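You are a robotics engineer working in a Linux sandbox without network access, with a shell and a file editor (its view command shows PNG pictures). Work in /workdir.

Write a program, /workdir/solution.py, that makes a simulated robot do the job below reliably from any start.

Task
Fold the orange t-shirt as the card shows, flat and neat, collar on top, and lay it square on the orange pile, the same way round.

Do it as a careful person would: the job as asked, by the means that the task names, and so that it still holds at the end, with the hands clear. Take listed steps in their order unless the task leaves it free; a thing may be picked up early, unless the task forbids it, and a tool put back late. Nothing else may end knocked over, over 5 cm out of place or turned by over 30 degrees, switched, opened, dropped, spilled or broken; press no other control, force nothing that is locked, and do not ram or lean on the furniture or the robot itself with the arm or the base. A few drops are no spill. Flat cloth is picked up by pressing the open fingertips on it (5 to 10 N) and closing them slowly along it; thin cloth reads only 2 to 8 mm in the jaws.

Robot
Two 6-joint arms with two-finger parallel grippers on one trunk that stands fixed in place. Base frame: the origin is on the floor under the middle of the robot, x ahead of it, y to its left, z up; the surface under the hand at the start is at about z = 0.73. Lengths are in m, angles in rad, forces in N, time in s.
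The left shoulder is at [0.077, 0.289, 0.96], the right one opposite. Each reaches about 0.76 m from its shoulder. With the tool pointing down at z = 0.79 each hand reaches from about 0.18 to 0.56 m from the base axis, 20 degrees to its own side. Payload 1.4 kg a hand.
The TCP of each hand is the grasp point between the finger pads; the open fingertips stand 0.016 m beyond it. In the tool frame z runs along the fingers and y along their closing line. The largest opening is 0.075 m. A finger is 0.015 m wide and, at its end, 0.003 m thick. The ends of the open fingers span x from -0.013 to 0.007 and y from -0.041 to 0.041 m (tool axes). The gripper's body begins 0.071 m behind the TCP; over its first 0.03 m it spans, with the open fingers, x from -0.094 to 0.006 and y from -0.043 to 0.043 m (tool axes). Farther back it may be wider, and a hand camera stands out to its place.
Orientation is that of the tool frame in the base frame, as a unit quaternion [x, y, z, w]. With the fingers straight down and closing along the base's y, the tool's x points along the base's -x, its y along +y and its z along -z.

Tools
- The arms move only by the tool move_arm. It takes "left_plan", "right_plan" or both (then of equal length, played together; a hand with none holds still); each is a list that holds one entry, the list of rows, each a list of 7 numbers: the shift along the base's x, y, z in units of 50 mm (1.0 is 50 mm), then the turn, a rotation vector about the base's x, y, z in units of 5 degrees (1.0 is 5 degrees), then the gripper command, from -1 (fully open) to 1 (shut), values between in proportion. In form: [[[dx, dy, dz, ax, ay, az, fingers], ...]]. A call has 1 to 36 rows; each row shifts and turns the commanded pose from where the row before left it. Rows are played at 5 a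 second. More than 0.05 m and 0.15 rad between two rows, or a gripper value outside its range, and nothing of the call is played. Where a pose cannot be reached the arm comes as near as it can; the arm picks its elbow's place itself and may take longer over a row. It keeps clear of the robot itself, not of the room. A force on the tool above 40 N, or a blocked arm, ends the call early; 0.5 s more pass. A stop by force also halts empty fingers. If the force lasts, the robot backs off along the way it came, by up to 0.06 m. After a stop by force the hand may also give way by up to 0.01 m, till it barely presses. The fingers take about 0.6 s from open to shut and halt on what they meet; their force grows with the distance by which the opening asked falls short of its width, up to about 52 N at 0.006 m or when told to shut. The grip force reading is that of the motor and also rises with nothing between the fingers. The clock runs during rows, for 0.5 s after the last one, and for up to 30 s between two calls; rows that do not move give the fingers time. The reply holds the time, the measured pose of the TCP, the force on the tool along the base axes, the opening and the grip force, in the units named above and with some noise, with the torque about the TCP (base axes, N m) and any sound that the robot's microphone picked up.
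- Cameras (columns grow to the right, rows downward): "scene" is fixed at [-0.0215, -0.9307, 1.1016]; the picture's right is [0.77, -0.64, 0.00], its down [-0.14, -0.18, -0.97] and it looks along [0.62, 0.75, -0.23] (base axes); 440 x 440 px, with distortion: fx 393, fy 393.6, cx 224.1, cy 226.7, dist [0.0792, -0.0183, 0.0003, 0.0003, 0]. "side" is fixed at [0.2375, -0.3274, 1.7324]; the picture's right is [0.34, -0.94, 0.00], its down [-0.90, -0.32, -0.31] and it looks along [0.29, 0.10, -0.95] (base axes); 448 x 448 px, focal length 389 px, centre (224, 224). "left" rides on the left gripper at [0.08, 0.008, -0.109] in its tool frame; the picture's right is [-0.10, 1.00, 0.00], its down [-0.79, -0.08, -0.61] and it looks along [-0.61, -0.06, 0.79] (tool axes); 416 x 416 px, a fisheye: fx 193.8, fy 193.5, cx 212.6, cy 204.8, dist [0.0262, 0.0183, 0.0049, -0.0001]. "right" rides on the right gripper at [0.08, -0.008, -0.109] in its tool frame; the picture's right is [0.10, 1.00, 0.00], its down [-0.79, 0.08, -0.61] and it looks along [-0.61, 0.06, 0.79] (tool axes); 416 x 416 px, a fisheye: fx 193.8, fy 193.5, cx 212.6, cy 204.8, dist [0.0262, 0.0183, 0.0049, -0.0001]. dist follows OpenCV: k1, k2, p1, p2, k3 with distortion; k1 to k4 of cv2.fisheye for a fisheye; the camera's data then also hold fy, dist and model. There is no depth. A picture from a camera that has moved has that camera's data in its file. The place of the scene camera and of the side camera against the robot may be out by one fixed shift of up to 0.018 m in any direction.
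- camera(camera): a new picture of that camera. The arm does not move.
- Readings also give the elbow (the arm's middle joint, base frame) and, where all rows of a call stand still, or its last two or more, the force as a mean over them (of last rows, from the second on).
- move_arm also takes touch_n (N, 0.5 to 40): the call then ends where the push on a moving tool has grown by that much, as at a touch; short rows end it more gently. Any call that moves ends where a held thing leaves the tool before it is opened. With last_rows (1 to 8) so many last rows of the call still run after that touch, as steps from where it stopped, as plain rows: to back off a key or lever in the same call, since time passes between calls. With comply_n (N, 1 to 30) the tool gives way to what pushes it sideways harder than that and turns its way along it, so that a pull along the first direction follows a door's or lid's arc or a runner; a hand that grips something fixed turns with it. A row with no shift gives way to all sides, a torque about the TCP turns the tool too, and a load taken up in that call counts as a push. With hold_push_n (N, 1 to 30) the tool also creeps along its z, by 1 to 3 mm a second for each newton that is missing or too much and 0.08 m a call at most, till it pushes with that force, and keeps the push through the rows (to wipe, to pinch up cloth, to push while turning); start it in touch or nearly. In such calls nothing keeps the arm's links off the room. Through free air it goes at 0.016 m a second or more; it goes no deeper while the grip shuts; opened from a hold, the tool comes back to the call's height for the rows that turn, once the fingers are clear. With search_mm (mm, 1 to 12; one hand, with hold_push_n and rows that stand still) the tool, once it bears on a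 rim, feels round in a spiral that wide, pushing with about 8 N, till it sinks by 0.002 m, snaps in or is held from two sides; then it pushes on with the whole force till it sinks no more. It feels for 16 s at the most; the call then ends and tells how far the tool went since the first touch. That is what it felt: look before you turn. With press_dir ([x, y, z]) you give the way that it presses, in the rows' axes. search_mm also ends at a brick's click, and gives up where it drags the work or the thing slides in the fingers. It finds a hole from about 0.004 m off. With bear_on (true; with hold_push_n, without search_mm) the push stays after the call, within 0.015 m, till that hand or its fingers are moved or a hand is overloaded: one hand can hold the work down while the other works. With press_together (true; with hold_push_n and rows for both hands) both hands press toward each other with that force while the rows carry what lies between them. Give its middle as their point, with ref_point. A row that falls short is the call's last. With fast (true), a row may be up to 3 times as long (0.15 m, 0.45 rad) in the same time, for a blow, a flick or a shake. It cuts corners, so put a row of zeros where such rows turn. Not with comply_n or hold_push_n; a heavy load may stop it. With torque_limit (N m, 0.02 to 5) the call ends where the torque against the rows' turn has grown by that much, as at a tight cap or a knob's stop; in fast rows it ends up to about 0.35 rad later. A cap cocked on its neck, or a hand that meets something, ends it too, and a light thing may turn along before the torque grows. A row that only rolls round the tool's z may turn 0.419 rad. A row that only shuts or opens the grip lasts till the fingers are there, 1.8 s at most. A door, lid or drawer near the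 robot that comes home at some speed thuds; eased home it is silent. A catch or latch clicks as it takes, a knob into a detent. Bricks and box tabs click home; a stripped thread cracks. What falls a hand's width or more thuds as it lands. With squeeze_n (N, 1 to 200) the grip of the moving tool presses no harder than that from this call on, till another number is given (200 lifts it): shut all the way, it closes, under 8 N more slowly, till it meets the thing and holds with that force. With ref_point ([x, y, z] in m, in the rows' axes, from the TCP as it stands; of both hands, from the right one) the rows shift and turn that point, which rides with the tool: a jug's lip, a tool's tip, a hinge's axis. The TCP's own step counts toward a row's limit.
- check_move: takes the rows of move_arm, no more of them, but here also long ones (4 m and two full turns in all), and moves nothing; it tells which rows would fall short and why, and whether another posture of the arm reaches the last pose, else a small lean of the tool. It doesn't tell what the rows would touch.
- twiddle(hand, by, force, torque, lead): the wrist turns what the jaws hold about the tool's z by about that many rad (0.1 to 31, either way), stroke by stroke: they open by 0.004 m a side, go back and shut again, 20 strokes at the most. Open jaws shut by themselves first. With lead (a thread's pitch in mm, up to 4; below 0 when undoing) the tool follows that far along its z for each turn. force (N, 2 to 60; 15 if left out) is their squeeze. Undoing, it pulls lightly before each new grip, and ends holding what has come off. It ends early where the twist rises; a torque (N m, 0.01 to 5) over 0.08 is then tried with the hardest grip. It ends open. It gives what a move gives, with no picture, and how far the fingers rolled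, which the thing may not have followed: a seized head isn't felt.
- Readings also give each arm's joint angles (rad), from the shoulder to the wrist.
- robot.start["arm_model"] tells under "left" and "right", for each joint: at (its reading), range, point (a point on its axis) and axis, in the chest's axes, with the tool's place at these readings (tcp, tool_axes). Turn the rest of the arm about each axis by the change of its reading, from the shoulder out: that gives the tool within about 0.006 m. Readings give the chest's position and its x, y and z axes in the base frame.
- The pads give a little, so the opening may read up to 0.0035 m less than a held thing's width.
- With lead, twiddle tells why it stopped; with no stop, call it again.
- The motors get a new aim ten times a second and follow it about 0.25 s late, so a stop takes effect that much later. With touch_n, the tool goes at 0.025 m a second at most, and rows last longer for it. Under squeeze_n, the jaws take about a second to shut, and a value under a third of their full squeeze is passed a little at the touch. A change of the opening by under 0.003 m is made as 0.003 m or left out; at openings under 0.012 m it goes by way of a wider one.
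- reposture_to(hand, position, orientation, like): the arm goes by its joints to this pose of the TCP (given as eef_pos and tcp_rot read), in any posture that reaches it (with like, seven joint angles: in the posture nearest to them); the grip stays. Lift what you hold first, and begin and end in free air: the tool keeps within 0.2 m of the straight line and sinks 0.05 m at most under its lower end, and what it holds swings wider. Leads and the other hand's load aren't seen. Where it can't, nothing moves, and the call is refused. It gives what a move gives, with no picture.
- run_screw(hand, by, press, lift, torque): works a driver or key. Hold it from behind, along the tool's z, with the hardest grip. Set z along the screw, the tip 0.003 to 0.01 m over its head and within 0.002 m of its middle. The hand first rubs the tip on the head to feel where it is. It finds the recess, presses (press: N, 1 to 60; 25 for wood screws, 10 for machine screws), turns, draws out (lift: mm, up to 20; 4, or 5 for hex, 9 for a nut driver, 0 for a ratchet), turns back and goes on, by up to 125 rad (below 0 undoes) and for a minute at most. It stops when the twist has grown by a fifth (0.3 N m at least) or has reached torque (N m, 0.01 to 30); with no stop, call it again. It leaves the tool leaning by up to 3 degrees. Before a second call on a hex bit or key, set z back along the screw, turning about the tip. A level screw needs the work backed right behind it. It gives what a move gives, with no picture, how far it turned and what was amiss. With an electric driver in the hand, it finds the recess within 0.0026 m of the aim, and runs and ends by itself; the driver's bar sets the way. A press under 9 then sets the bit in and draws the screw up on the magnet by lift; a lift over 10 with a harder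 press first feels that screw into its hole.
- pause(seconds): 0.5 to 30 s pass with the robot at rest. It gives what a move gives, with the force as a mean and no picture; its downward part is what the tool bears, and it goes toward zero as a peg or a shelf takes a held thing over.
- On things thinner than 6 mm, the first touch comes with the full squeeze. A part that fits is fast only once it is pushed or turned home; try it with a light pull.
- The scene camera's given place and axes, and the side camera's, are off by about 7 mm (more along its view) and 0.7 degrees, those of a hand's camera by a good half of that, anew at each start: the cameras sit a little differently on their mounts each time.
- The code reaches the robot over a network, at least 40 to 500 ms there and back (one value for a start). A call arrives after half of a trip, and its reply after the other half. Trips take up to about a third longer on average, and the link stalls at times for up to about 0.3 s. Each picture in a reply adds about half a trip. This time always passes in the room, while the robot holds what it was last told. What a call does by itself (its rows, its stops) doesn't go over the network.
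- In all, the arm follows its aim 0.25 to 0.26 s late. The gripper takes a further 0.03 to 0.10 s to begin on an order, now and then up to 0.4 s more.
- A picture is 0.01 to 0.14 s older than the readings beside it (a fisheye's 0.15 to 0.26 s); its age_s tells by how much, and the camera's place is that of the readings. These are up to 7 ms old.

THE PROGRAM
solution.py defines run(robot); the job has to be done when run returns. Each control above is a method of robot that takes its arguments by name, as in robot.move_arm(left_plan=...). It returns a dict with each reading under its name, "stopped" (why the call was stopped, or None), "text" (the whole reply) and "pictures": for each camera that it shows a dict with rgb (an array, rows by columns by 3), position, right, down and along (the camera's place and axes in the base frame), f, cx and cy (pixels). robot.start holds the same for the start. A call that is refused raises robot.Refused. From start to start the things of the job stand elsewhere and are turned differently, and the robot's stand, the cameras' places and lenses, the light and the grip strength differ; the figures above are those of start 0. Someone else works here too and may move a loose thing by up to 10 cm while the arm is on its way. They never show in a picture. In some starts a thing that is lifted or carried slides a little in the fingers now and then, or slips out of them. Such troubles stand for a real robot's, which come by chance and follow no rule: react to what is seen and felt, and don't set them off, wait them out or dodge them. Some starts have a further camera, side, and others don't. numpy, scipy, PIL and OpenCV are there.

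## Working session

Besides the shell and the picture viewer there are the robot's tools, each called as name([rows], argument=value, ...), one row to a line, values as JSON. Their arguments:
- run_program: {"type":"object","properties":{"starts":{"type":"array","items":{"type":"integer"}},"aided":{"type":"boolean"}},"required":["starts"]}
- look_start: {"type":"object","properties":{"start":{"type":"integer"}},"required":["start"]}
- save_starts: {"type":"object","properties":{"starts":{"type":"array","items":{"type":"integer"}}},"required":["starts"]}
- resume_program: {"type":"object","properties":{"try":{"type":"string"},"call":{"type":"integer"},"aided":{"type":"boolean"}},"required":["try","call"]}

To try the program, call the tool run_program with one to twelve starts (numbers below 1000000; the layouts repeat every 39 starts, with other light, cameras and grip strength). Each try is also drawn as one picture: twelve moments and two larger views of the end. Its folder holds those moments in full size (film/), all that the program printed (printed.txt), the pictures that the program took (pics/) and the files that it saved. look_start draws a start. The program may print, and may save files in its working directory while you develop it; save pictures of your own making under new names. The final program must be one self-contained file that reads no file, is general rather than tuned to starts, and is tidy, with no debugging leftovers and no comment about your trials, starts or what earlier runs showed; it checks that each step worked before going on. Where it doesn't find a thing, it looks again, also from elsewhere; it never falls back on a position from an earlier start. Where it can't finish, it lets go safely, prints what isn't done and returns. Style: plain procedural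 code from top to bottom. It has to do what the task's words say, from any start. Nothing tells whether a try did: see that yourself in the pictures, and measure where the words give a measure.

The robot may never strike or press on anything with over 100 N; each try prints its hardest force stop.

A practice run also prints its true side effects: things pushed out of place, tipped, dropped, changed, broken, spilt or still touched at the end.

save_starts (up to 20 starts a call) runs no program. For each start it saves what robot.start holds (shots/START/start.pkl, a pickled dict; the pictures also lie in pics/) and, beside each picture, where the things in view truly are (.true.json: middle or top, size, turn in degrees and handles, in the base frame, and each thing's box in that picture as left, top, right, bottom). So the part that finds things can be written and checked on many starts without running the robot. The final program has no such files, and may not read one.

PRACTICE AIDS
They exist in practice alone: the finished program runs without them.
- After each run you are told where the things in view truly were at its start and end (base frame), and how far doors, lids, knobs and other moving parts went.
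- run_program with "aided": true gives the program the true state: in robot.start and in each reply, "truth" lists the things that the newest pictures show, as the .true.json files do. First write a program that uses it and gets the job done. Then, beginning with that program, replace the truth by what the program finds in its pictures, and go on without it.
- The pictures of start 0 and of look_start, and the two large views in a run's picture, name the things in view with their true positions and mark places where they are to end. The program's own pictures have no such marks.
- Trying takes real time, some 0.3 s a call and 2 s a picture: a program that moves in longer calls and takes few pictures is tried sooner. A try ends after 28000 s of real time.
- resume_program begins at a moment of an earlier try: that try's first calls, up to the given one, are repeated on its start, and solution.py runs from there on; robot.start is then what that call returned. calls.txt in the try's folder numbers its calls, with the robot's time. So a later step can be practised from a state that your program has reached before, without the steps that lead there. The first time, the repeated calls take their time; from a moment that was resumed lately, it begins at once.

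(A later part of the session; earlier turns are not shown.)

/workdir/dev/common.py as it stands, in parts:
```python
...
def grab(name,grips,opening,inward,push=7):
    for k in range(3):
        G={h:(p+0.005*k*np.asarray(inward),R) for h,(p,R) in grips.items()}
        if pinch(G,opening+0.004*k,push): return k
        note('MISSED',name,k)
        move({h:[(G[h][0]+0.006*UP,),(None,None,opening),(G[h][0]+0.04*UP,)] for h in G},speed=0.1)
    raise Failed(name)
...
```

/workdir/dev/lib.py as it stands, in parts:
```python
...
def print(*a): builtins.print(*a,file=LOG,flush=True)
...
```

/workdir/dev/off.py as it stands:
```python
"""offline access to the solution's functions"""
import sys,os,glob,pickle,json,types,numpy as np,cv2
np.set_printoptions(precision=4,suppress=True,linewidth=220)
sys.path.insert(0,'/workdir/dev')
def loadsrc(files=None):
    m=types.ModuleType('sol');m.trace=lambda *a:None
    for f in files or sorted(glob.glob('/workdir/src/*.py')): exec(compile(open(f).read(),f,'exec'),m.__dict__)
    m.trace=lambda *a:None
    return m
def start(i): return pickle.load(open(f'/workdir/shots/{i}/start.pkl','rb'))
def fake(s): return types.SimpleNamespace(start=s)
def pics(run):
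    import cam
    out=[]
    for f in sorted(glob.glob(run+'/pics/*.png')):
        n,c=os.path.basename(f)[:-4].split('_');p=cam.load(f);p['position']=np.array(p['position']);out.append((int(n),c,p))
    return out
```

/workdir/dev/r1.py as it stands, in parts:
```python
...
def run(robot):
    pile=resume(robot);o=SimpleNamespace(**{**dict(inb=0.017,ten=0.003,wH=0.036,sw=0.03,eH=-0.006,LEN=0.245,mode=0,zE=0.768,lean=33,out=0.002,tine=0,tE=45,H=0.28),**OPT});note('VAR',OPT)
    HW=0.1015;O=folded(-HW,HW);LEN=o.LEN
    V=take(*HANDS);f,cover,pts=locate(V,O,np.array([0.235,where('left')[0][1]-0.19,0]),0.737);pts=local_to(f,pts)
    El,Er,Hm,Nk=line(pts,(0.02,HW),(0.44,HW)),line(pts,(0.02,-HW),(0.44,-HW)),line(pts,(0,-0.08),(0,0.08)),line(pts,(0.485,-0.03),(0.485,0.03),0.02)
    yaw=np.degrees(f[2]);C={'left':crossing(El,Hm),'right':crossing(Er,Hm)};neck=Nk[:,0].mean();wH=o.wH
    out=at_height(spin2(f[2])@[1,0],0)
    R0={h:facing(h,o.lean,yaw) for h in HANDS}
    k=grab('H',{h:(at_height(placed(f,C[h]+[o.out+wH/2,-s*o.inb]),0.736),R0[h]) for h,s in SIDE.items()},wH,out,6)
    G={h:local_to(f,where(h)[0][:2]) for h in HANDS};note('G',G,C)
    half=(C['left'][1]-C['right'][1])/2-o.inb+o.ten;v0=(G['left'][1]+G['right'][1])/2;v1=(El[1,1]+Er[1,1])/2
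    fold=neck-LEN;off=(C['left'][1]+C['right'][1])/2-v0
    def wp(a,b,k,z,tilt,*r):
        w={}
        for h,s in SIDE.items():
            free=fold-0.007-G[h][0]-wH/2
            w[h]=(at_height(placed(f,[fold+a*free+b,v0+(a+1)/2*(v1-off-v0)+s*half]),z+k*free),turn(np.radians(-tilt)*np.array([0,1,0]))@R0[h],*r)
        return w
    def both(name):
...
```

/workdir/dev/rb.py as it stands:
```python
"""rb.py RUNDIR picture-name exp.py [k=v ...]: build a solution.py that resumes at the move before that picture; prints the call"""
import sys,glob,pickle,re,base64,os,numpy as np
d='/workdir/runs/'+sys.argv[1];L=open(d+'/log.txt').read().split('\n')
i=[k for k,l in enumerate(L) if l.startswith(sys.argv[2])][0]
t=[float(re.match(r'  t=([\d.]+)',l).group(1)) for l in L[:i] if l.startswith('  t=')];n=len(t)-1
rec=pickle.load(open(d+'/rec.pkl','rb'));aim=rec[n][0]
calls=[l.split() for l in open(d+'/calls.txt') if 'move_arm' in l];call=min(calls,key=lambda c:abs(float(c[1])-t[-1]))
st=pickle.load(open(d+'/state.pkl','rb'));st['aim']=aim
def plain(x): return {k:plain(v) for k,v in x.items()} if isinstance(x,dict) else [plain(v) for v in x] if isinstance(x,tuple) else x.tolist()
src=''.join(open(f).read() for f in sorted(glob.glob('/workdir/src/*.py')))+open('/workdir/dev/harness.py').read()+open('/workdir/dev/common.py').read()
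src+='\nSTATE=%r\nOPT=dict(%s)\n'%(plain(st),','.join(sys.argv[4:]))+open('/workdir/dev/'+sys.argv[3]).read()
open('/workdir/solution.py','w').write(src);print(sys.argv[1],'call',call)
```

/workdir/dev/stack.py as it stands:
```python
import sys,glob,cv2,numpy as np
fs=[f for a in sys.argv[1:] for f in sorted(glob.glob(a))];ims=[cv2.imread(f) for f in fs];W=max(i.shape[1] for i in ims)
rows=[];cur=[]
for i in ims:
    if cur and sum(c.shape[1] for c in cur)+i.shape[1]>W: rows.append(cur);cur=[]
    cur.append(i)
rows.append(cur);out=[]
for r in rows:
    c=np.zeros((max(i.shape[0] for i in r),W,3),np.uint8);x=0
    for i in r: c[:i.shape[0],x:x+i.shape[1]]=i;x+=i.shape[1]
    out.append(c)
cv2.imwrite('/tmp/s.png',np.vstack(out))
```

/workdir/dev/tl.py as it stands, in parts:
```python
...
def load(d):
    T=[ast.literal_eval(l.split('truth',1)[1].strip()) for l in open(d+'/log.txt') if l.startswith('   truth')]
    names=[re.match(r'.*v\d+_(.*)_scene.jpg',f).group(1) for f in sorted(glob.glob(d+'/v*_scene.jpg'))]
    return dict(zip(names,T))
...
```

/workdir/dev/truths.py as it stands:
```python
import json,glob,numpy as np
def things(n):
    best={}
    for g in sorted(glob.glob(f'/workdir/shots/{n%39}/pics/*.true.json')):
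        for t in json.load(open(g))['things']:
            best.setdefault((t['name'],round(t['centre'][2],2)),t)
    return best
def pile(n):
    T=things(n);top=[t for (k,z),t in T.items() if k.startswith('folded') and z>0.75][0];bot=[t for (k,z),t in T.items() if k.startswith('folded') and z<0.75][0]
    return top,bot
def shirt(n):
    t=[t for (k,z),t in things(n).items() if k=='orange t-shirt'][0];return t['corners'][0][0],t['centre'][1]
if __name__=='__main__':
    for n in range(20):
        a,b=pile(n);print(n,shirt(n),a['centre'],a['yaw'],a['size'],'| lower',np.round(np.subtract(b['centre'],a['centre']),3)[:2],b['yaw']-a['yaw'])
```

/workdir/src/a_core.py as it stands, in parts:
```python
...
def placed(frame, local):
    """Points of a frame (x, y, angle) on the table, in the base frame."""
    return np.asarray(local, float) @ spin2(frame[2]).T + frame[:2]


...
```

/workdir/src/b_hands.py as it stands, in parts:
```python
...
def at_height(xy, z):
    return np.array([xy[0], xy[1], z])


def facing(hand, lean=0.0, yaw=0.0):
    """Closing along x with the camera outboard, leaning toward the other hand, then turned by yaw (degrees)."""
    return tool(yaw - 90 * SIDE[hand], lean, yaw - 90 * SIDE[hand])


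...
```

View /tmp/s.png

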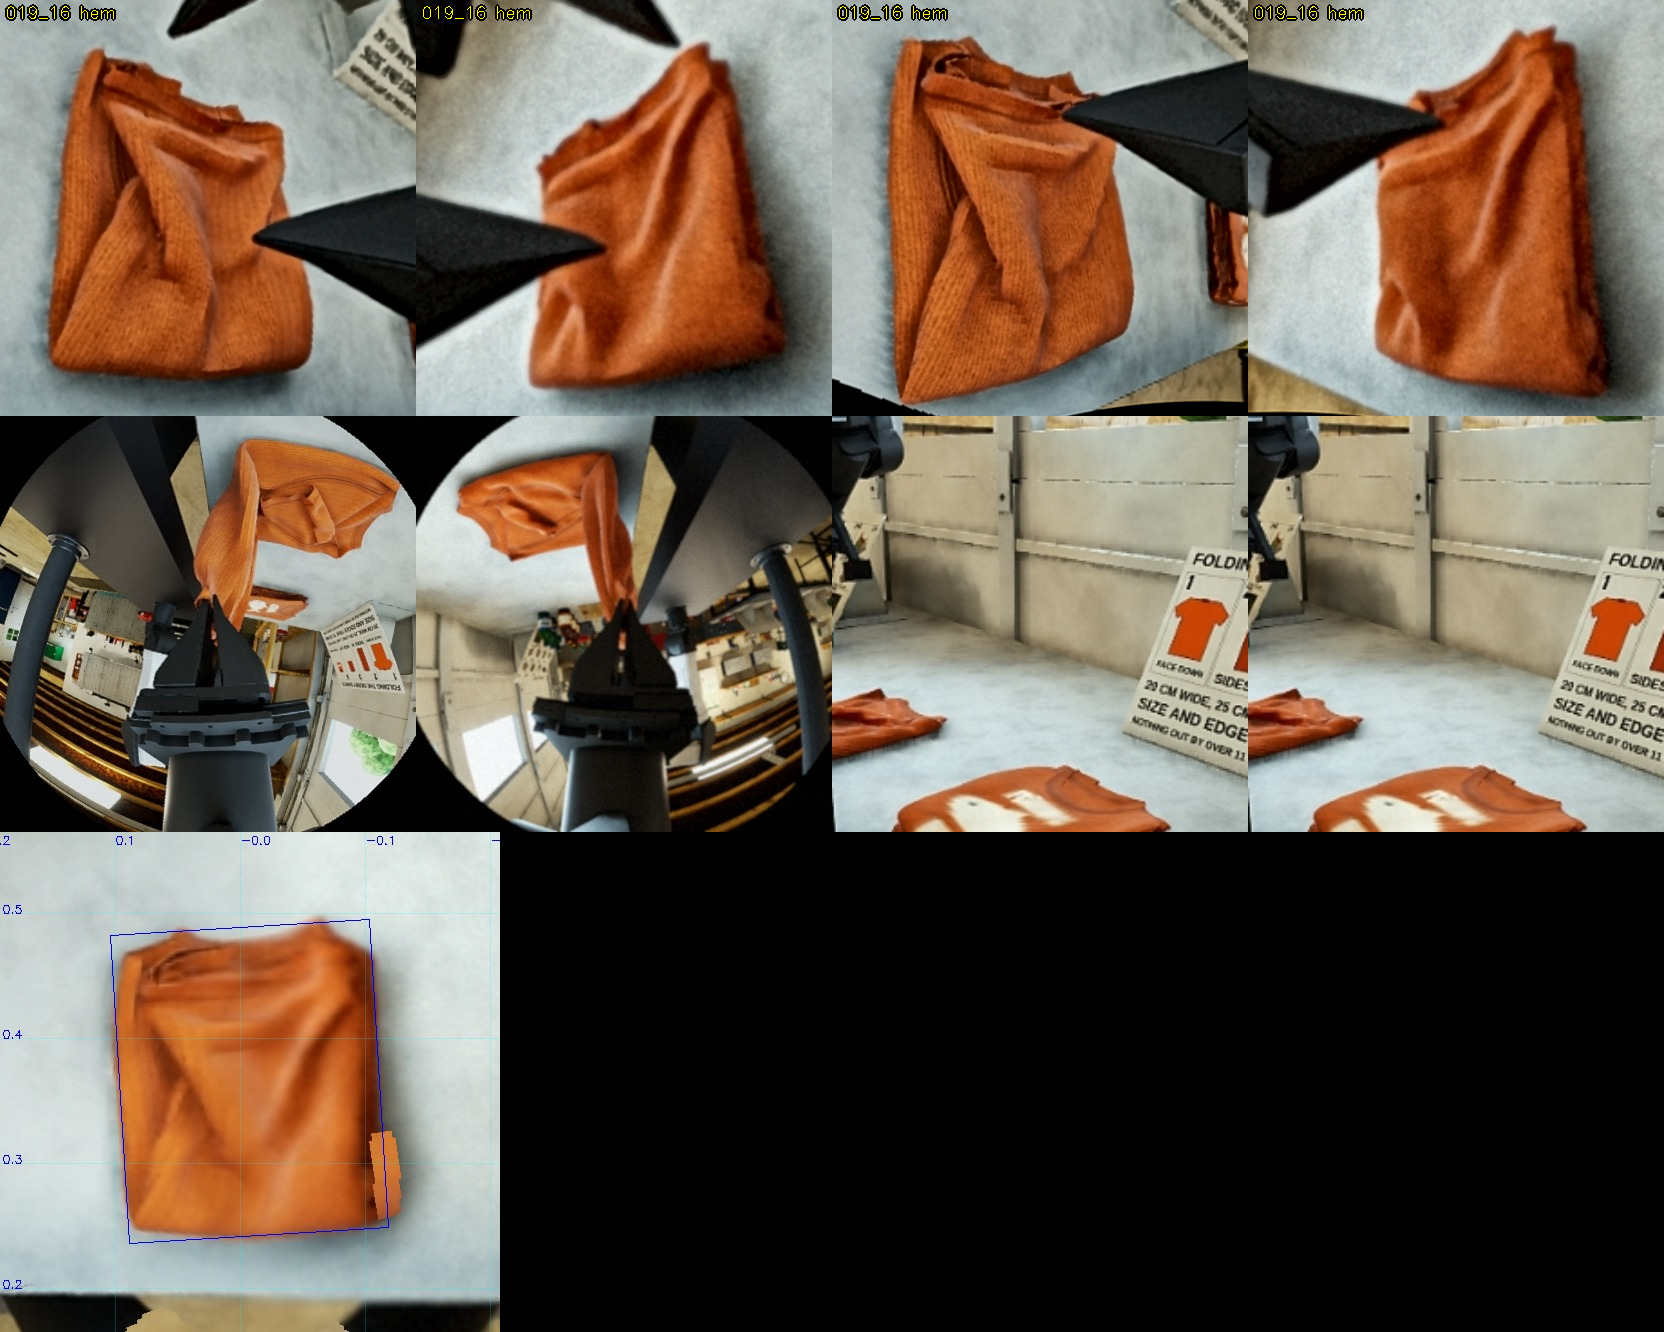

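```bash
cd /workdir; python3 - <<'E'
s=open('dev/r1.py').read()
s=s.replace("tE=45,","tE=45,diag=0,dE=0,")
s=s.replace("""    k=grab('H',{h:(at_height(placed(f,C[h]+[o.out+wH/2,-s*o.inb]),0.736),R0[h])""","""    k=grab('H',{h:(at_height(placed(f,C[h]+[o.out+wH/2,-s*o.inb]),0.736),facing(h,o.lean,yaw-s*o.diag))""")
s=s.replace("""@R0[h],*r)
        return w""","""@facing(h,o.lean,yaw-s*np.interp(a,[-1,0,1],[o.diag,o.dE,o.dE])),*r)
        return w""")
open('dev/r1.py','w').write(s)
E
python3 dev/rb.py 014_start16 'SEE strip' r1.py inb=0.014 ten=0.005 LEN=0.238 eH=0.004 wH=0.036 out=-0.004 sw=0.015 diag=45 dE=0
```

```text
014_start16 call ['66', '126.6', 's', 'move_arm']
```

resume_program(try="014_start16", call=66, aided=true)

```text
start 16: the program ran to its end; ended at 163 s after 22 calls; force stops 0; side effects: none; picture: runs/020_start16/film.png
truly, at the start (base frame, m): orange t-shirt middle [0.484, -0.05, 0.732], its own corners (two of the hem, then the upper outer ends) [[0.224, 0.132, 0.732], [0.224, -0.232, 0.733], [0.611, -0.325, 0.733], [0.611, 0.224, 0.733]], the middle of its top edge [0.708, -0.05, 0.732], 100% lying open; folded orange t-shirt middle [0.37, -0.428, 0.761], turned -91.0 degrees; folded orange t-shirt middle [0.367, -0.426, 0.74], turned -93.0 degrees
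truly, at the end (base frame, m): orange t-shirt middle [0.601, -0.008, 0.742], its own corners (two of the hem, then the upper outer ends) [[0.702, -0.057, 0.737], [0.696, 0.038, 0.742], [0.654, -0.064, 0.736], [0.629, 0.032, 0.755]], the middle of its top edge [0.73, -0.016, 0.732], 28% lying open; folded orange t-shirt middle [0.37, -0.428, 0.761], turned -91.0 degrees; folded orange t-shirt middle [0.367, -0.426, 0.74], turned -93.0 degrees; small green beer bottle middle [0.517, 0.503, 0.8], turned 60.0 degrees; small brown beer bottle middle [0.43, 0.503, 0.8], turned -10.0 degrees; folding card middle [0.773, -0.466, 0.863], turned -87.0 degrees; small green beer bottle middle [0.517, 0.589, 0.8], turned 20.0 degrees
```

```bash
cd /workdir; python3 dev/rb.py 014_start16 'SEE strip' r1.py inb=0.02 ten=0.005 LEN=0.238 eH=0.004 wH=0.036 out=-0.006 sw=0.015 diag=70 dE=35 lean=25
```

```text
014_start16 call ['66', '126.6', 's', 'move_arm']
```

resume_program(try="014_start16", call=66, aided=true)

```text
start 16: the program crashed; ended at 161 s after 21 calls; force stops 0; side effects: none; picture: runs/021_start16/film.png
truly, at the start (base frame, m): orange t-shirt middle [0.484, -0.05, 0.732], its own corners (two of the hem, then the upper outer ends) [[0.224, 0.132, 0.732], [0.224, -0.232, 0.733], [0.611, -0.325, 0.733], [0.611, 0.224, 0.733]], the middle of its top edge [0.708, -0.05, 0.732], 100% lying open; folded orange t-shirt middle [0.37, -0.428, 0.761], turned -91.0 degrees; folded orange t-shirt middle [0.367, -0.426, 0.74], turned -93.0 degrees
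truly, at the end (base frame, m): orange t-shirt middle [0.501, -0.012, 0.737], its own corners (two of the hem, then the upper outer ends) [[0.249, -0.059, 0.74], [0.253, 0.013, 0.737], [0.641, -0.066, 0.736], [0.599, 0.022, 0.759]], the middle of its top edge [0.718, -0.018, 0.732], 52% lying open; folded orange t-shirt middle [0.367, -0.426, 0.74], turned -93.0 degrees; folded orange t-shirt middle [0.37, -0.428, 0.761], turned -91.0 degrees
Traceback (most recent call last):
  File "solution.py", line 741, in run
    k=grab('H',{h:(at_height(placed(f,C[h]+[o.out+wH/2,-s*o.inb]),0.736),facing(h,o.lean,yaw-s*o.diag)) for h,s in SIDE.items()},wH,out,6)
  File "solution.py", line 716, in grab
    raise Failed(name)
<run_path>.Failed: H
```

```bash
cd /workdir; python3 dev/rv.py 416 0,1,2 runs/02[01]_start16/st_hem.pkl; python3 - <<'E'
import cv2,glob,numpy as np
a=cv2.imread('/tmp/s.png');T=[a[r*416:(r+1)*416,c*416:(c+1)*416] for r in range(2) for c in range(4)]
P=[cv2.resize(cv2.imread(f),(416,416)) for f in sorted(glob.glob('/workdir/runs/02[01]_start16/v*_packet.jpg'))]
cv2.imwrite('/tmp/s.png',np.vstack([np.hstack(T[3*i:3*i+3]+[P[i]]) for i in range(2)]))
E
grep -h -E "^(G|HELD|MISSED|SEE)|reach|stop" runs/02[01]_start16/log.txt | cut -c1-250
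```

```text
HELD [('left', 0.0026, 49.8), ('right', 0.0032, 60.3)]
G {'left': array([0.0279, 0.0767]), 'right': array([ 0.0269, -0.0723])} {'left': array([0.0132, 0.0945]), 'right': array([ 0.0033, -0.1002])}
SEE packet guess [ 0.4786 -0.0113 -0.0057] found [ 0.4906 -0.0159 -0.0052] cover 0.87
  t=130.5 w=10 l [0.2792 0.0741 0.8315] err[21 15 83] F[ 2 -2  0] w0.0400 r [ 0.2935 -0.116   0.8461] err[ 45 -21  97] F[2 2 1] w0.0400  right hand out of reach, approached as far as the arm can: row 9 (row 9: the arm would meet the other arm; short 
  t=132.1 w=12 l [0.281  0.0757 0.8467] err[23 17 98] F[-1  0 -2] w0.0360 r [ 0.2937 -0.1146  0.8441] err[ 45 -19  95] F[-1 -1  0] w0.0360  right hand out of reach, approached as far as the arm can: row 1 (row 1: the arm would meet the other arm; sho
  t=133.1 w=13 l [0.294  0.0745 0.8778] err[ 36  16 142] F[ 0  0 -2] w0.0360 r [ 0.2927 -0.113   0.8422] err[ 44 -18 106] F[0 0 2] w0.0360  right hand out of reach, approached as far as the arm can: row 1 (row 1: the arm would meet the other arm; sho
  t=137.4 w=16 l [0.3399 0.069  1.0015] err[ 50 -11 103] F[-4  3 -4] w0.0000 r [ 0.2884 -0.1153  0.8236] err[ -4  -1 -34] F[-3 -4  0] w0.0000  left hand out of reach, approached as far as the arm can: row 4 (row 4: joint 4 at its end (1 is at the sho
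HELD [('left', 0.0, 45.9), ('right', 0.0, 45.6)]
MISSED H 0
  t=139.7 w=20 l [0.2883 0.0874 0.8927] err[ 30  29 117] F[0 0 1] w0.0000 r [ 0.2676 -0.1138  0.7403] err[ 19 -18 -36] F[-1 -3  2] w0.0000  left hand out of reach, approached as far as the arm can: row 7 (row 7: the arm would meet the other arm; shor
  t=142.0 w=27 l [0.2654 0.0589 0.7834] err[ 2  0 34] F[2 0 2] w0.0410 r [ 0.2738 -0.1152  0.7573] err[ 20 -20   8] F[-2 -2  1] w0.0410  right hand out of reach, approached as far as the arm can: row 4 (row 4: the arm would meet the other arm; short 
  t=143.1 w=27 l [0.2594 0.067  0.7855] err[-4  8 37] F[ 0  1 -2] w0.0410 r [ 0.2738 -0.1151  0.7573] err[ 20 -20   8] F[-2 -2  1] w0.0410  right hand out of reach, approached as far as the arm can: row 1 (row 1: the arm would meet the other arm; sho
  t=144.1 w=28 l [0.2574 0.0696 0.7856] err[-6 11 50] F[0 0 0] w0.0410 r [ 0.2742 -0.1151  0.7574] err[ 21 -20  21] F[0 0 0] w0.0410 stopped in row 1 (left hand): the arm was blocked (arm near the other arm); the commanded pose is now the measured on
  t=145.2 w=31 l [0.2589 0.0681 0.775 ] err[-5  9 39] F[ 0 -1  2] w0.0410 r [ 0.273  -0.1119  0.7574] err[ 19 -17  21] F[-1 -2  1] w0.0410  right hand out of reach, approached as far as the arm can: row 1 (row 1: the arm would meet the other arm; sho
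  t=148.8 w=36 l [0.2568 0.0713 0.7737] err[ -3   4 -16] F[ 1 -1 -1] w0.0000 r [ 0.2707 -0.1129  0.757 ] err[ -1   0 -18] F[-2 -2  1] w0.0000  left hand out of reach, approached as far as the arm can: row 1 (row 1: the arm would meet the other arm; s
HELD [('left', 0.0, 46.4), ('right', 0.0, 45.7)]
MISSED H 1
  t=149.9 w=37 l [0.2575 0.0694 0.7686] err[-6 11 -7] F[0 0 2] w0.0000 r [ 0.2703 -0.1132  0.7556] err[ 17 -18 -20] F[-3 -2  0] w0.0000  right hand out of reach, approached as far as the arm can: row 1 (row 1: the arm would meet the other arm; short 
  t=151.6 w=40 l [0.2516 0.0805 0.7729] err[-17  22  24] F[ 0  0 -1] w0.0400 r [ 0.2705 -0.1131  0.7559] err[ 12 -18   7] F[-2 -3  2] w0.0400  right hand out of reach, approached as far as the arm can: row 1 (row 1: the arm would meet the other arm; 
  t=152.6 w=43 l [0.2448 0.0874 0.7807] err[-24  29  32] F[ 0 -1 -2] w0.0440 r [ 0.2699 -0.113   0.7551] err[ 11 -18   6] F[-2 -2  2] w0.0440  right hand out of reach, approached as far as the arm can: row 1 (row 1: the arm would meet the other arm; 
  t=153.9 w=46 l [0.23   0.1042 0.7945] err[-38  45  59] F[ 0  0 -2] w0.0440 r [ 0.2697 -0.1128  0.7543] err[ 11 -17  18] F[-3 -3  1] w0.0440  right hand out of reach, approached as far as the arm can: row 1 (row 1: the arm would meet the other arm; 
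HELD [('left', 0.0, 45.9), ('right', 0.0, 45.7)]
MISSED H 2
  t=160.5 w=56 l [0.2114 0.1287 0.9141] err[-57  70 138] F[-1  0  1] w0.0000 r [ 0.2644 -0.1079  0.7548] err[  6 -13 -21] F[-2 -3  1] w0.0000  left hand out of reach, approached as far as the arm can: row 5 (row 5: the arm would meet the other arm; sTraceback (most recent call last):
  File "<stdin>", line 4, in <module>
IndexError: list index out of range
```

View /tmp/s.png

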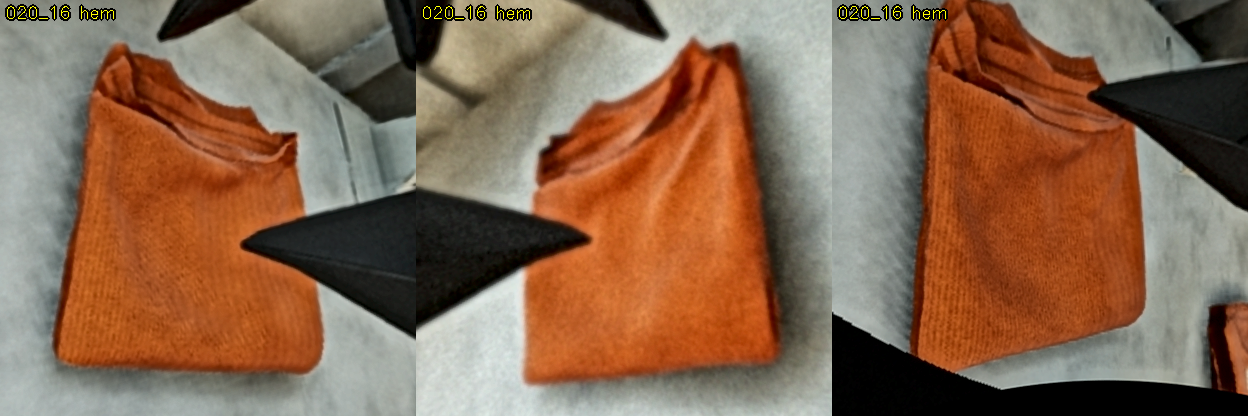

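```bash
cd /workdir; python3 dev/rv.py 600 2,3,4 runs/020_start16/st_hem.pkl; cp /tmp/s.png /tmp/b.png;  python3 dev/stack.py /tmp/b.png 'runs/020_start16/v*_packet.jpg' 'runs/018_start16/v*_packet.jpg' 'runs/017_start16/v*_packet.jpg'; grep -E "^  t=|reach" runs/020_start16/log.txt | cut -c1-200 | head -8
```

```text
  t=131.3 w=12 l [0.2594 0.0654 0.7477] err[-1  1 -1] F[0 0 2] w0.0360 r [ 0.2484 -0.1036  0.7458] err[-1 -2 -3] F[0 0 2] w0.0360 
  t=132.6 w=17 r [ 0.2482 -0.1037  0.7458] err[-2 -2 -3] F[ 0 -1  0] w0.0360 
  t=134.5 w=29 l [0.2572 0.0669 0.7339] err[-3  2 -2] F[ 1  0 10] w0.0360 r [ 0.2487 -0.1019  0.7377] err[-1  0  2] F[ 0 -2 12] w0.0359 
  t=137.7 w=52 l [0.2601 0.0617 0.7339] err[-1 -3 -2] F[ 0  0 10] w0.0027 r [ 0.2551 -0.0936  0.7375] err[5 8 2] F[ 0 -1 10] w0.0032 
  t=139.7 w=68 l [0.2614 0.0611 0.7517] err[ 1 -1  0] F[ 1  1 -4] w0.0026 r [ 0.2595 -0.0878  0.7568] err[4 6 1] F[ 1  0 -2] w0.0032 
  t=144.6 w=139 l [0.6645 0.0819 0.7567] err[-11   1 -11] F[-4  1  2] w0.0024 r [ 0.6713 -0.0928  0.7648] err[-4  3 -3] F[-6 -1  1] w0.0027 
  t=147.1 w=163 l [0.7077 0.0815 0.8449] err[3 1 3] F[-1  0 -1] w0.0403 r [ 0.7092 -0.0978  0.8416] err[ 4 -2 -1] F[ 0  0 -2] w0.0398 
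  t=150.6 w=168 l [0.5547 0.0914 0.8736] err[-2  4  4] F[-5  4 -2] w0.0750 r [ 0.5558 -0.1135  0.8713] err[-1 -1  1] F[-3 -2 -1] w0.0747 
```

View /tmp/s.png

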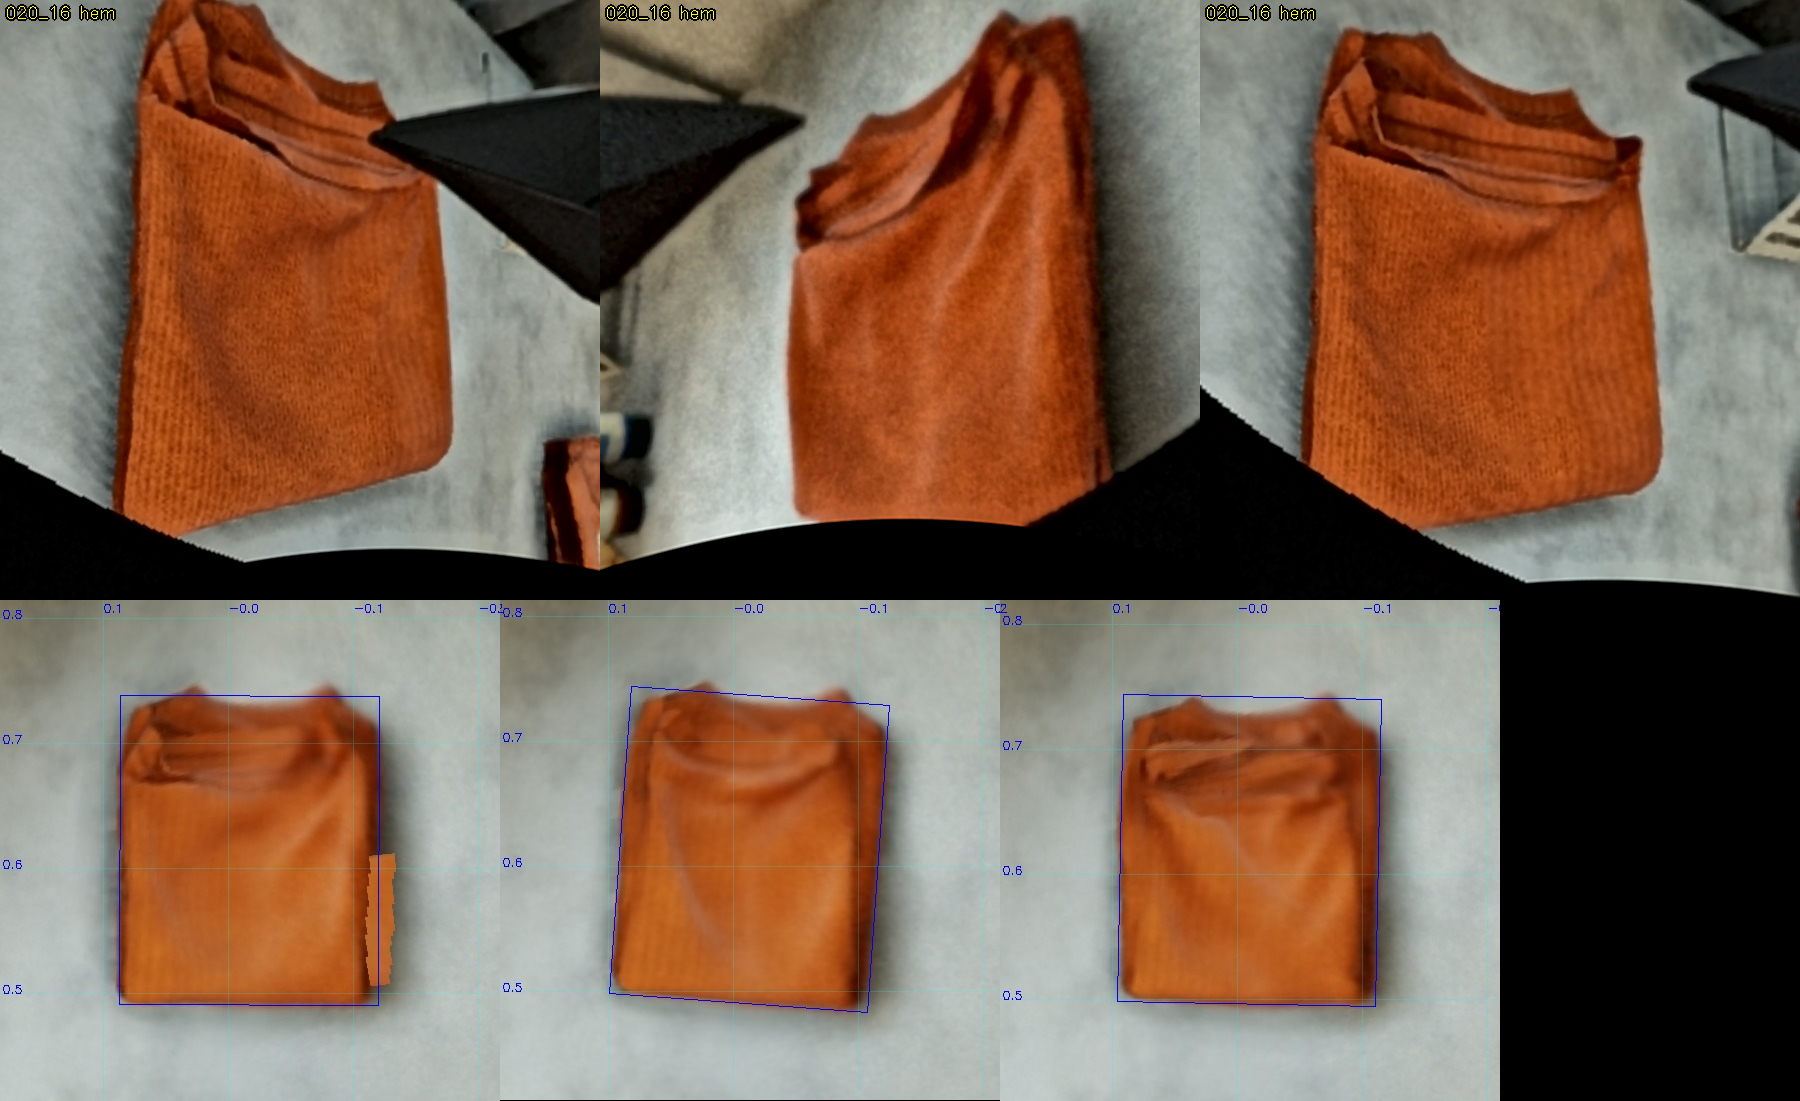

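```bash
cd /workdir; grep -h -E "^(pile0|PILE)" runs/014_start{14,15,3,1}/log.txt; python3 - <<'E'
import sys,glob,cv2,numpy as np;sys.path.insert(0,'dev')
import truths,json
rows=[]
for n in (14,15,3,1):
    print(n,truths.pile(n)[0]['centre'],truths.pile(n)[0]['yaw']+90)
    b=[t for t in json.load(open(glob.glob(f'shots/{n}/pics/*scene.true.json')[0]))['things'] if t['name'].startswith('folded')][0]['box']
    cx,cy=int((b[0]+b[2])/2),int((b[1]+b[3])/2);r=[]
    for k in('round','laid','end0','end1','end2'):
        im=cv2.imread(glob.glob(f'runs/014_start{n}/v*_{k}_scene.jpg')[0]);im=cv2.copyMakeBorder(im,150,150,150,150,0)
        w=int((b[2]-b[0])*0.65);c=im[cy+150-int(w*0.8):cy+150+int(w*0.5),cx+150-w:cx+150+w];c=cv2.resize(c,(360,234),interpolation=cv2.INTER_CUBIC)
        for x in range(30,360,60): c[-70:,x]=(255,255,0)
        cv2.putText(c,f'{n} {k}',(5,18),0,0.55,(0,255,255),1);r.append(c)
    rows.append(np.hstack(r))
cv2.imwrite('/tmp/s.png',np.vstack(rows))
E
```

```text
pile0 [ 0.33   -0.39    0.2094] 0.6002385
PILE [ 0.328  -0.3893  0.2303] -76.8026641392143
pile0 [ 0.32   -0.38    0.1396] 0.5860611
PILE [ 0.314 -0.373  0.071] -85.93065378186252
pile0 [ 0.37   -0.25   -0.1396] 0.6237004
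PILE [ 0.3715 -0.2518 -0.1068] -96.11871525990735
pile0 [ 0.35   -0.45    0.3491] 0.5971536
PILE [ 0.3499 -0.4541  0.3509] -69.89669053875659
14 [0.33, -0.386, 0.761] 15.0
15 [0.317, -0.371, 0.761] 5.0
3 [0.372, -0.257, 0.761] -5.0
1 [0.351, -0.454, 0.761] 21.0
```

View /tmp/s.png

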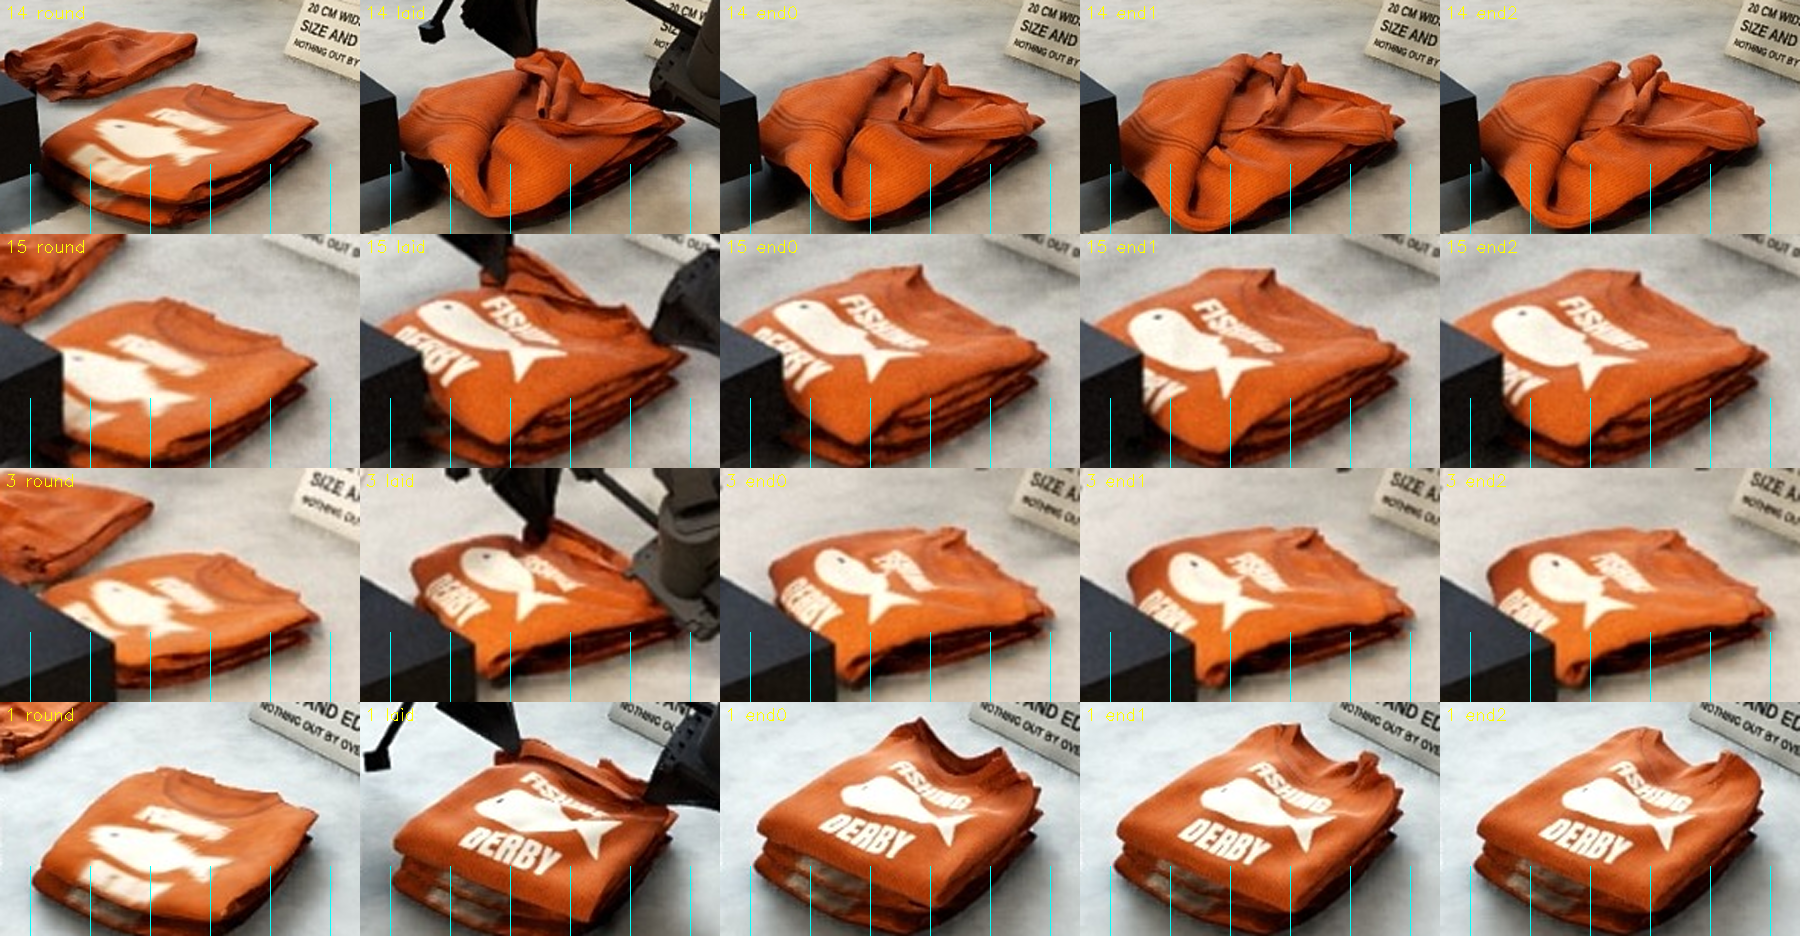

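```bash
cd /workdir; for n in 9 14 15 0 3 1 12 8 19 10 11 16; do echo $n $(grep -h ^DOWN runs/014_start$n/log.txt | sed -n '3,4p' | tr -d "'()[]," | sed 's/\.0//g;s/DOWN//') $(grep -h ^WAY runs/014_start$n/log.txt | tr '\n' ' ') $(grep -h ^MID runs/014_start$n/log.txt | cut -c5- | tr '\n' '|'); done; grep -l -i "left the tool" runs/*/log.txt runs/*/printed.txt runs/*/calls.txt 2>/dev/null | head; grep -h -o "stopped in row.*" runs/01[0-5]*/log.txt | cut -c1-150 | sort | uniq -c | sort -rn | head; python3 - <<'E'
import sys;sys.path.insert(0,'dev')
import truths,numpy as np
for n in range(20):
    a=truths.pile(n)[0];c=np.array(a['centre'][:2]);t=np.radians(a['yaw']+90);R=np.array([[np.cos(t),-np.sin(t)],[np.sin(t),np.cos(t)]])
    print(n,np.round(truths.shirt(n),3),c,a['yaw']+90,'lay end %.3f sweep end %.3f centre r %.3f'%(*[np.linalg.norm(c+R@[u,0.076]-[0.06,0.3]) for u in(0.066,0.125)],np.linalg.norm(c)))
E
```

```text
9 left 1 -2 1 right -3 -1 -1 left -3 2 2 right -4 -1 -0 WAY left 0 WAY right 0 0 nan -0.099 -0.104 e nan skew 0.008 us -0.128|1 nan -0.100 -0.128 e nan skew 0.008 us -0.145|
14 left 5 -4 1 right 0 1 1 left -2 3 2 right -7 -2 13 WAY left 0 WAY right 0 0 0.115 -0.093 -0.144 e 0.011 skew 0.008 us -0.128|1 0.114 -0.098 -0.145 e 0.008 skew -0.001 us -0.113|2 0.117 -0.105 -0.150 e 0.011 skew -0.007 us -0.110|
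15 left 1 -1 0 right 1 1 0 left -1 1 0 right -6 -2 13 WAY left 0 WAY right 0 0 0.098 -0.084 -0.095 e 0.007 skew 0.008 us -0.128|1 0.105 -0.089 -0.095 e 0.008 skew 0.002 us -0.150|2 0.103 -0.093 -0.092 e 0.005 skew -0.004 us -0.150|
0 left -2 1 -2 right 3 3 0 left -1 2 -2 right -1 -1 2 WAY left 0 WAY right 0 0 0.100 -0.110 -0.125 e -0.005 skew 0.008 us -0.128|
3 left 2 -1 -1 right 1 2 -1 left 0 1 -1 right -6 -4 8 WAY left 0 WAY right 0 0 0.106 -0.085 -0.092 e 0.010 skew 0.008 us -0.128|1 0.117 -0.087 -0.091 e 0.015 skew -0.000 us -0.150|2 0.124 -0.094 -0.089 e 0.018 skew -0.012 us -0.150|
1 left -1 -1 -0 right 0 2 1 left -3 2 -0 right -3 1 1 WAY left 0 WAY right 0 0 0.099 -0.104 -0.117 e -0.003 skew 0.008 us -0.128|1 0.092 -0.109 -0.124 e -0.008 skew 0.010 us -0.135|2 0.096 -0.107 -0.123 e -0.006 skew 0.017 us -0.137|
12 left 1 -2 -1 right 2 1 1 left 0 -0 -1 right -1 -2 -0 WAY left 0 WAY right 0 0 0.112 -0.097 -0.133 e 0.008 skew 0.018 us -0.128|1 0.115 -0.101 -0.133 e 0.009 skew 0.012 us -0.122|2 0.112 -0.103 -0.134 e 0.006 skew 0.005 us -0.117|
8 left -0 0 -0 right 2 2 1 left -1 1 0 right -1 -1 -0 WAY left 0 WAY right 0 0 0.106 -0.113 -0.131 e -0.007 skew 0.018 us -0.128|1 nan -0.089 -0.130 e nan skew 0.024 us -0.124|
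19 left -0 -1 1 right 3 3 1 left -4 3 0 right -3 -0 1 WAY left 0 WAY right 0 0 0.109 -0.103 -0.119 e 0.003 skew 0.018 us -0.128|
10 left -2 2 -2 right -1 -0 -0 left -3 5 -2 right -2 -1 1 WAY left 15 WAY right 0 0 0.061 -0.077 -0.126 e -0.008 skew 0.018 us -0.128|1 0.063 -0.074 -0.126 e -0.006 skew 0.024 us -0.128|
11 left -4 2 -2 right -0 0 -0 left 1 1 -3 right -3 -2 -1 WAY left 0 WAY right 0 0 nan -0.107 -0.118 e nan skew 0.018 us -0.128|
16 left -4 3 -4 right 1 2 -1 left -5 3 -4 right -3 -1 0 WAY left 10 WAY right 0 0 0.107 -0.095 -0.115 e 0.006 skew 0.018 us -0.128|1 0.104 -0.104 -0.122 e 0.000 skew 0.013 us -0.137|
runs/010_start1/log.txt
runs/010_start12/log.txt
runs/011_start0/log.txt
runs/011_start10/log.txt
runs/011_start15/log.txt
runs/011_start19/log.txt
runs/011_start3/log.txt
runs/013_start14/log.txt
runs/013_start19/log.txt
runs/014_start19/log.txt
      6 stopped in row 4 (left hand): the held thing left the tool; the commanded pose is now the measured one
      4 stopped in row 4 (right hand): the held thing left the tool; the commanded pose is now the measured one
      2 stopped in row 5 (left hand): the arm was blocked (arm near the robot's body); the commanded pose is now the measured one
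      2 stopped in row 4 (left hand): the force on the tool passed its limit at 40 N (the readings are from after the stop); the commanded pose is now the mea
      2 stopped in row 12 (right hand): the force on the tool passed its limit at 40 N (the readings are from after the stop); the commanded pose is now the m
      1 stopped in row 5 (right hand): the force on the tool passed its limit at 40 N (the readings are from after the stop); the commanded pose is now the me
      1 stopped in row 5 (left hand): the arm was blocked (arm near the robot's body); the commanded pose is now the measured one left hand out of reach, appr
      1 stopped in row 4 (right hand): the force on the tool passed its limit at 40 N (the readings are from after the stop); the commanded pose is now the me
      1 stopped in row 3 (right hand): the held thing left the tool; the commanded pose is now the measured one
      1 stopped in row 3 (left hand): the force on the tool passed its limit at 40 N (the readings are from after the stop); the commanded pose is now the mea
0 [ 0.224 -0.05 ] [ 0.345 -0.417] 2.0 lay end 0.728 sweep end 0.756 centre r 0.541
1 [ 0.174 -0.05 ] [ 0.351 -0.454] 21.0 lay end 0.735 sweep end 0.743 centre r 0.574
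2 [0.174 0.05 ] [ 0.327 -0.324] 7.0 lay end 0.630 sweep end 0.656 centre r 0.460
3 [0.224 0.1  ] [ 0.372 -0.257] -5.0 lay end 0.620 sweep end 0.662 centre r 0.452
4 [0.174 0.   ] [ 0.333 -0.378] -15.0 lay end 0.717 sweep end 0.759 centre r 0.504
5 [0.174 0.05 ] [ 0.33  -0.358] 9.0 lay end 0.658 sweep end 0.680 centre r 0.487
6 [0.174 0.   ] [ 0.336 -0.402] -9.0 lay end 0.729 sweep end 0.766 centre r 0.524
7 [0.174 0.05 ] [ 0.369 -0.349] -1.0 lay end 0.686 sweep end 0.721 centre r 0.508
8 [0.224 0.05 ] [ 0.394 -0.347] 15.0 lay end 0.673 sweep end 0.694 centre r 0.525
9 [0.174 0.   ] [ 0.391 -0.419] 13.0 lay end 0.735 sweep end 0.755 centre r 0.573
10 [ 0.224 -0.1  ] [ 0.381 -0.475] 8.0 lay end 0.786 sweep end 0.809 centre r 0.609
11 [0.224 0.1  ] [ 0.449 -0.318] 12.0 lay end 0.687 sweep end 0.717 centre r 0.550
12 [0.174 0.   ] [ 0.317 -0.372] 1.0 lay end 0.676 sweep end 0.705 centre r 0.489
13 [0.174 0.05 ] [ 0.383 -0.364] 14.0 lay end 0.682 sweep end 0.704 centre r 0.528
14 [0.174 0.   ] [ 0.33  -0.386] 15.0 lay end 0.673 sweep end 0.689 centre r 0.508
15 [0.174 0.   ] [ 0.317 -0.371] 5.0 lay end 0.669 sweep end 0.694 centre r 0.488
16 [ 0.224 -0.05 ] [ 0.37  -0.428] -1.0 lay end 0.754 sweep end 0.786 centre r 0.566
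17 [ 0.174 -0.05 ] [ 0.316 -0.436] -1.0 lay end 0.736 sweep end 0.765 centre r 0.538
18 [ 0.174 -0.05 ] [ 0.317 -0.431] 2.0 lay end 0.727 sweep end 0.753 centre r 0.535
19 [0.174 0.   ] [ 0.347 -0.402] -1.0 lay end 0.720 sweep end 0.752 centre r 0.531
```

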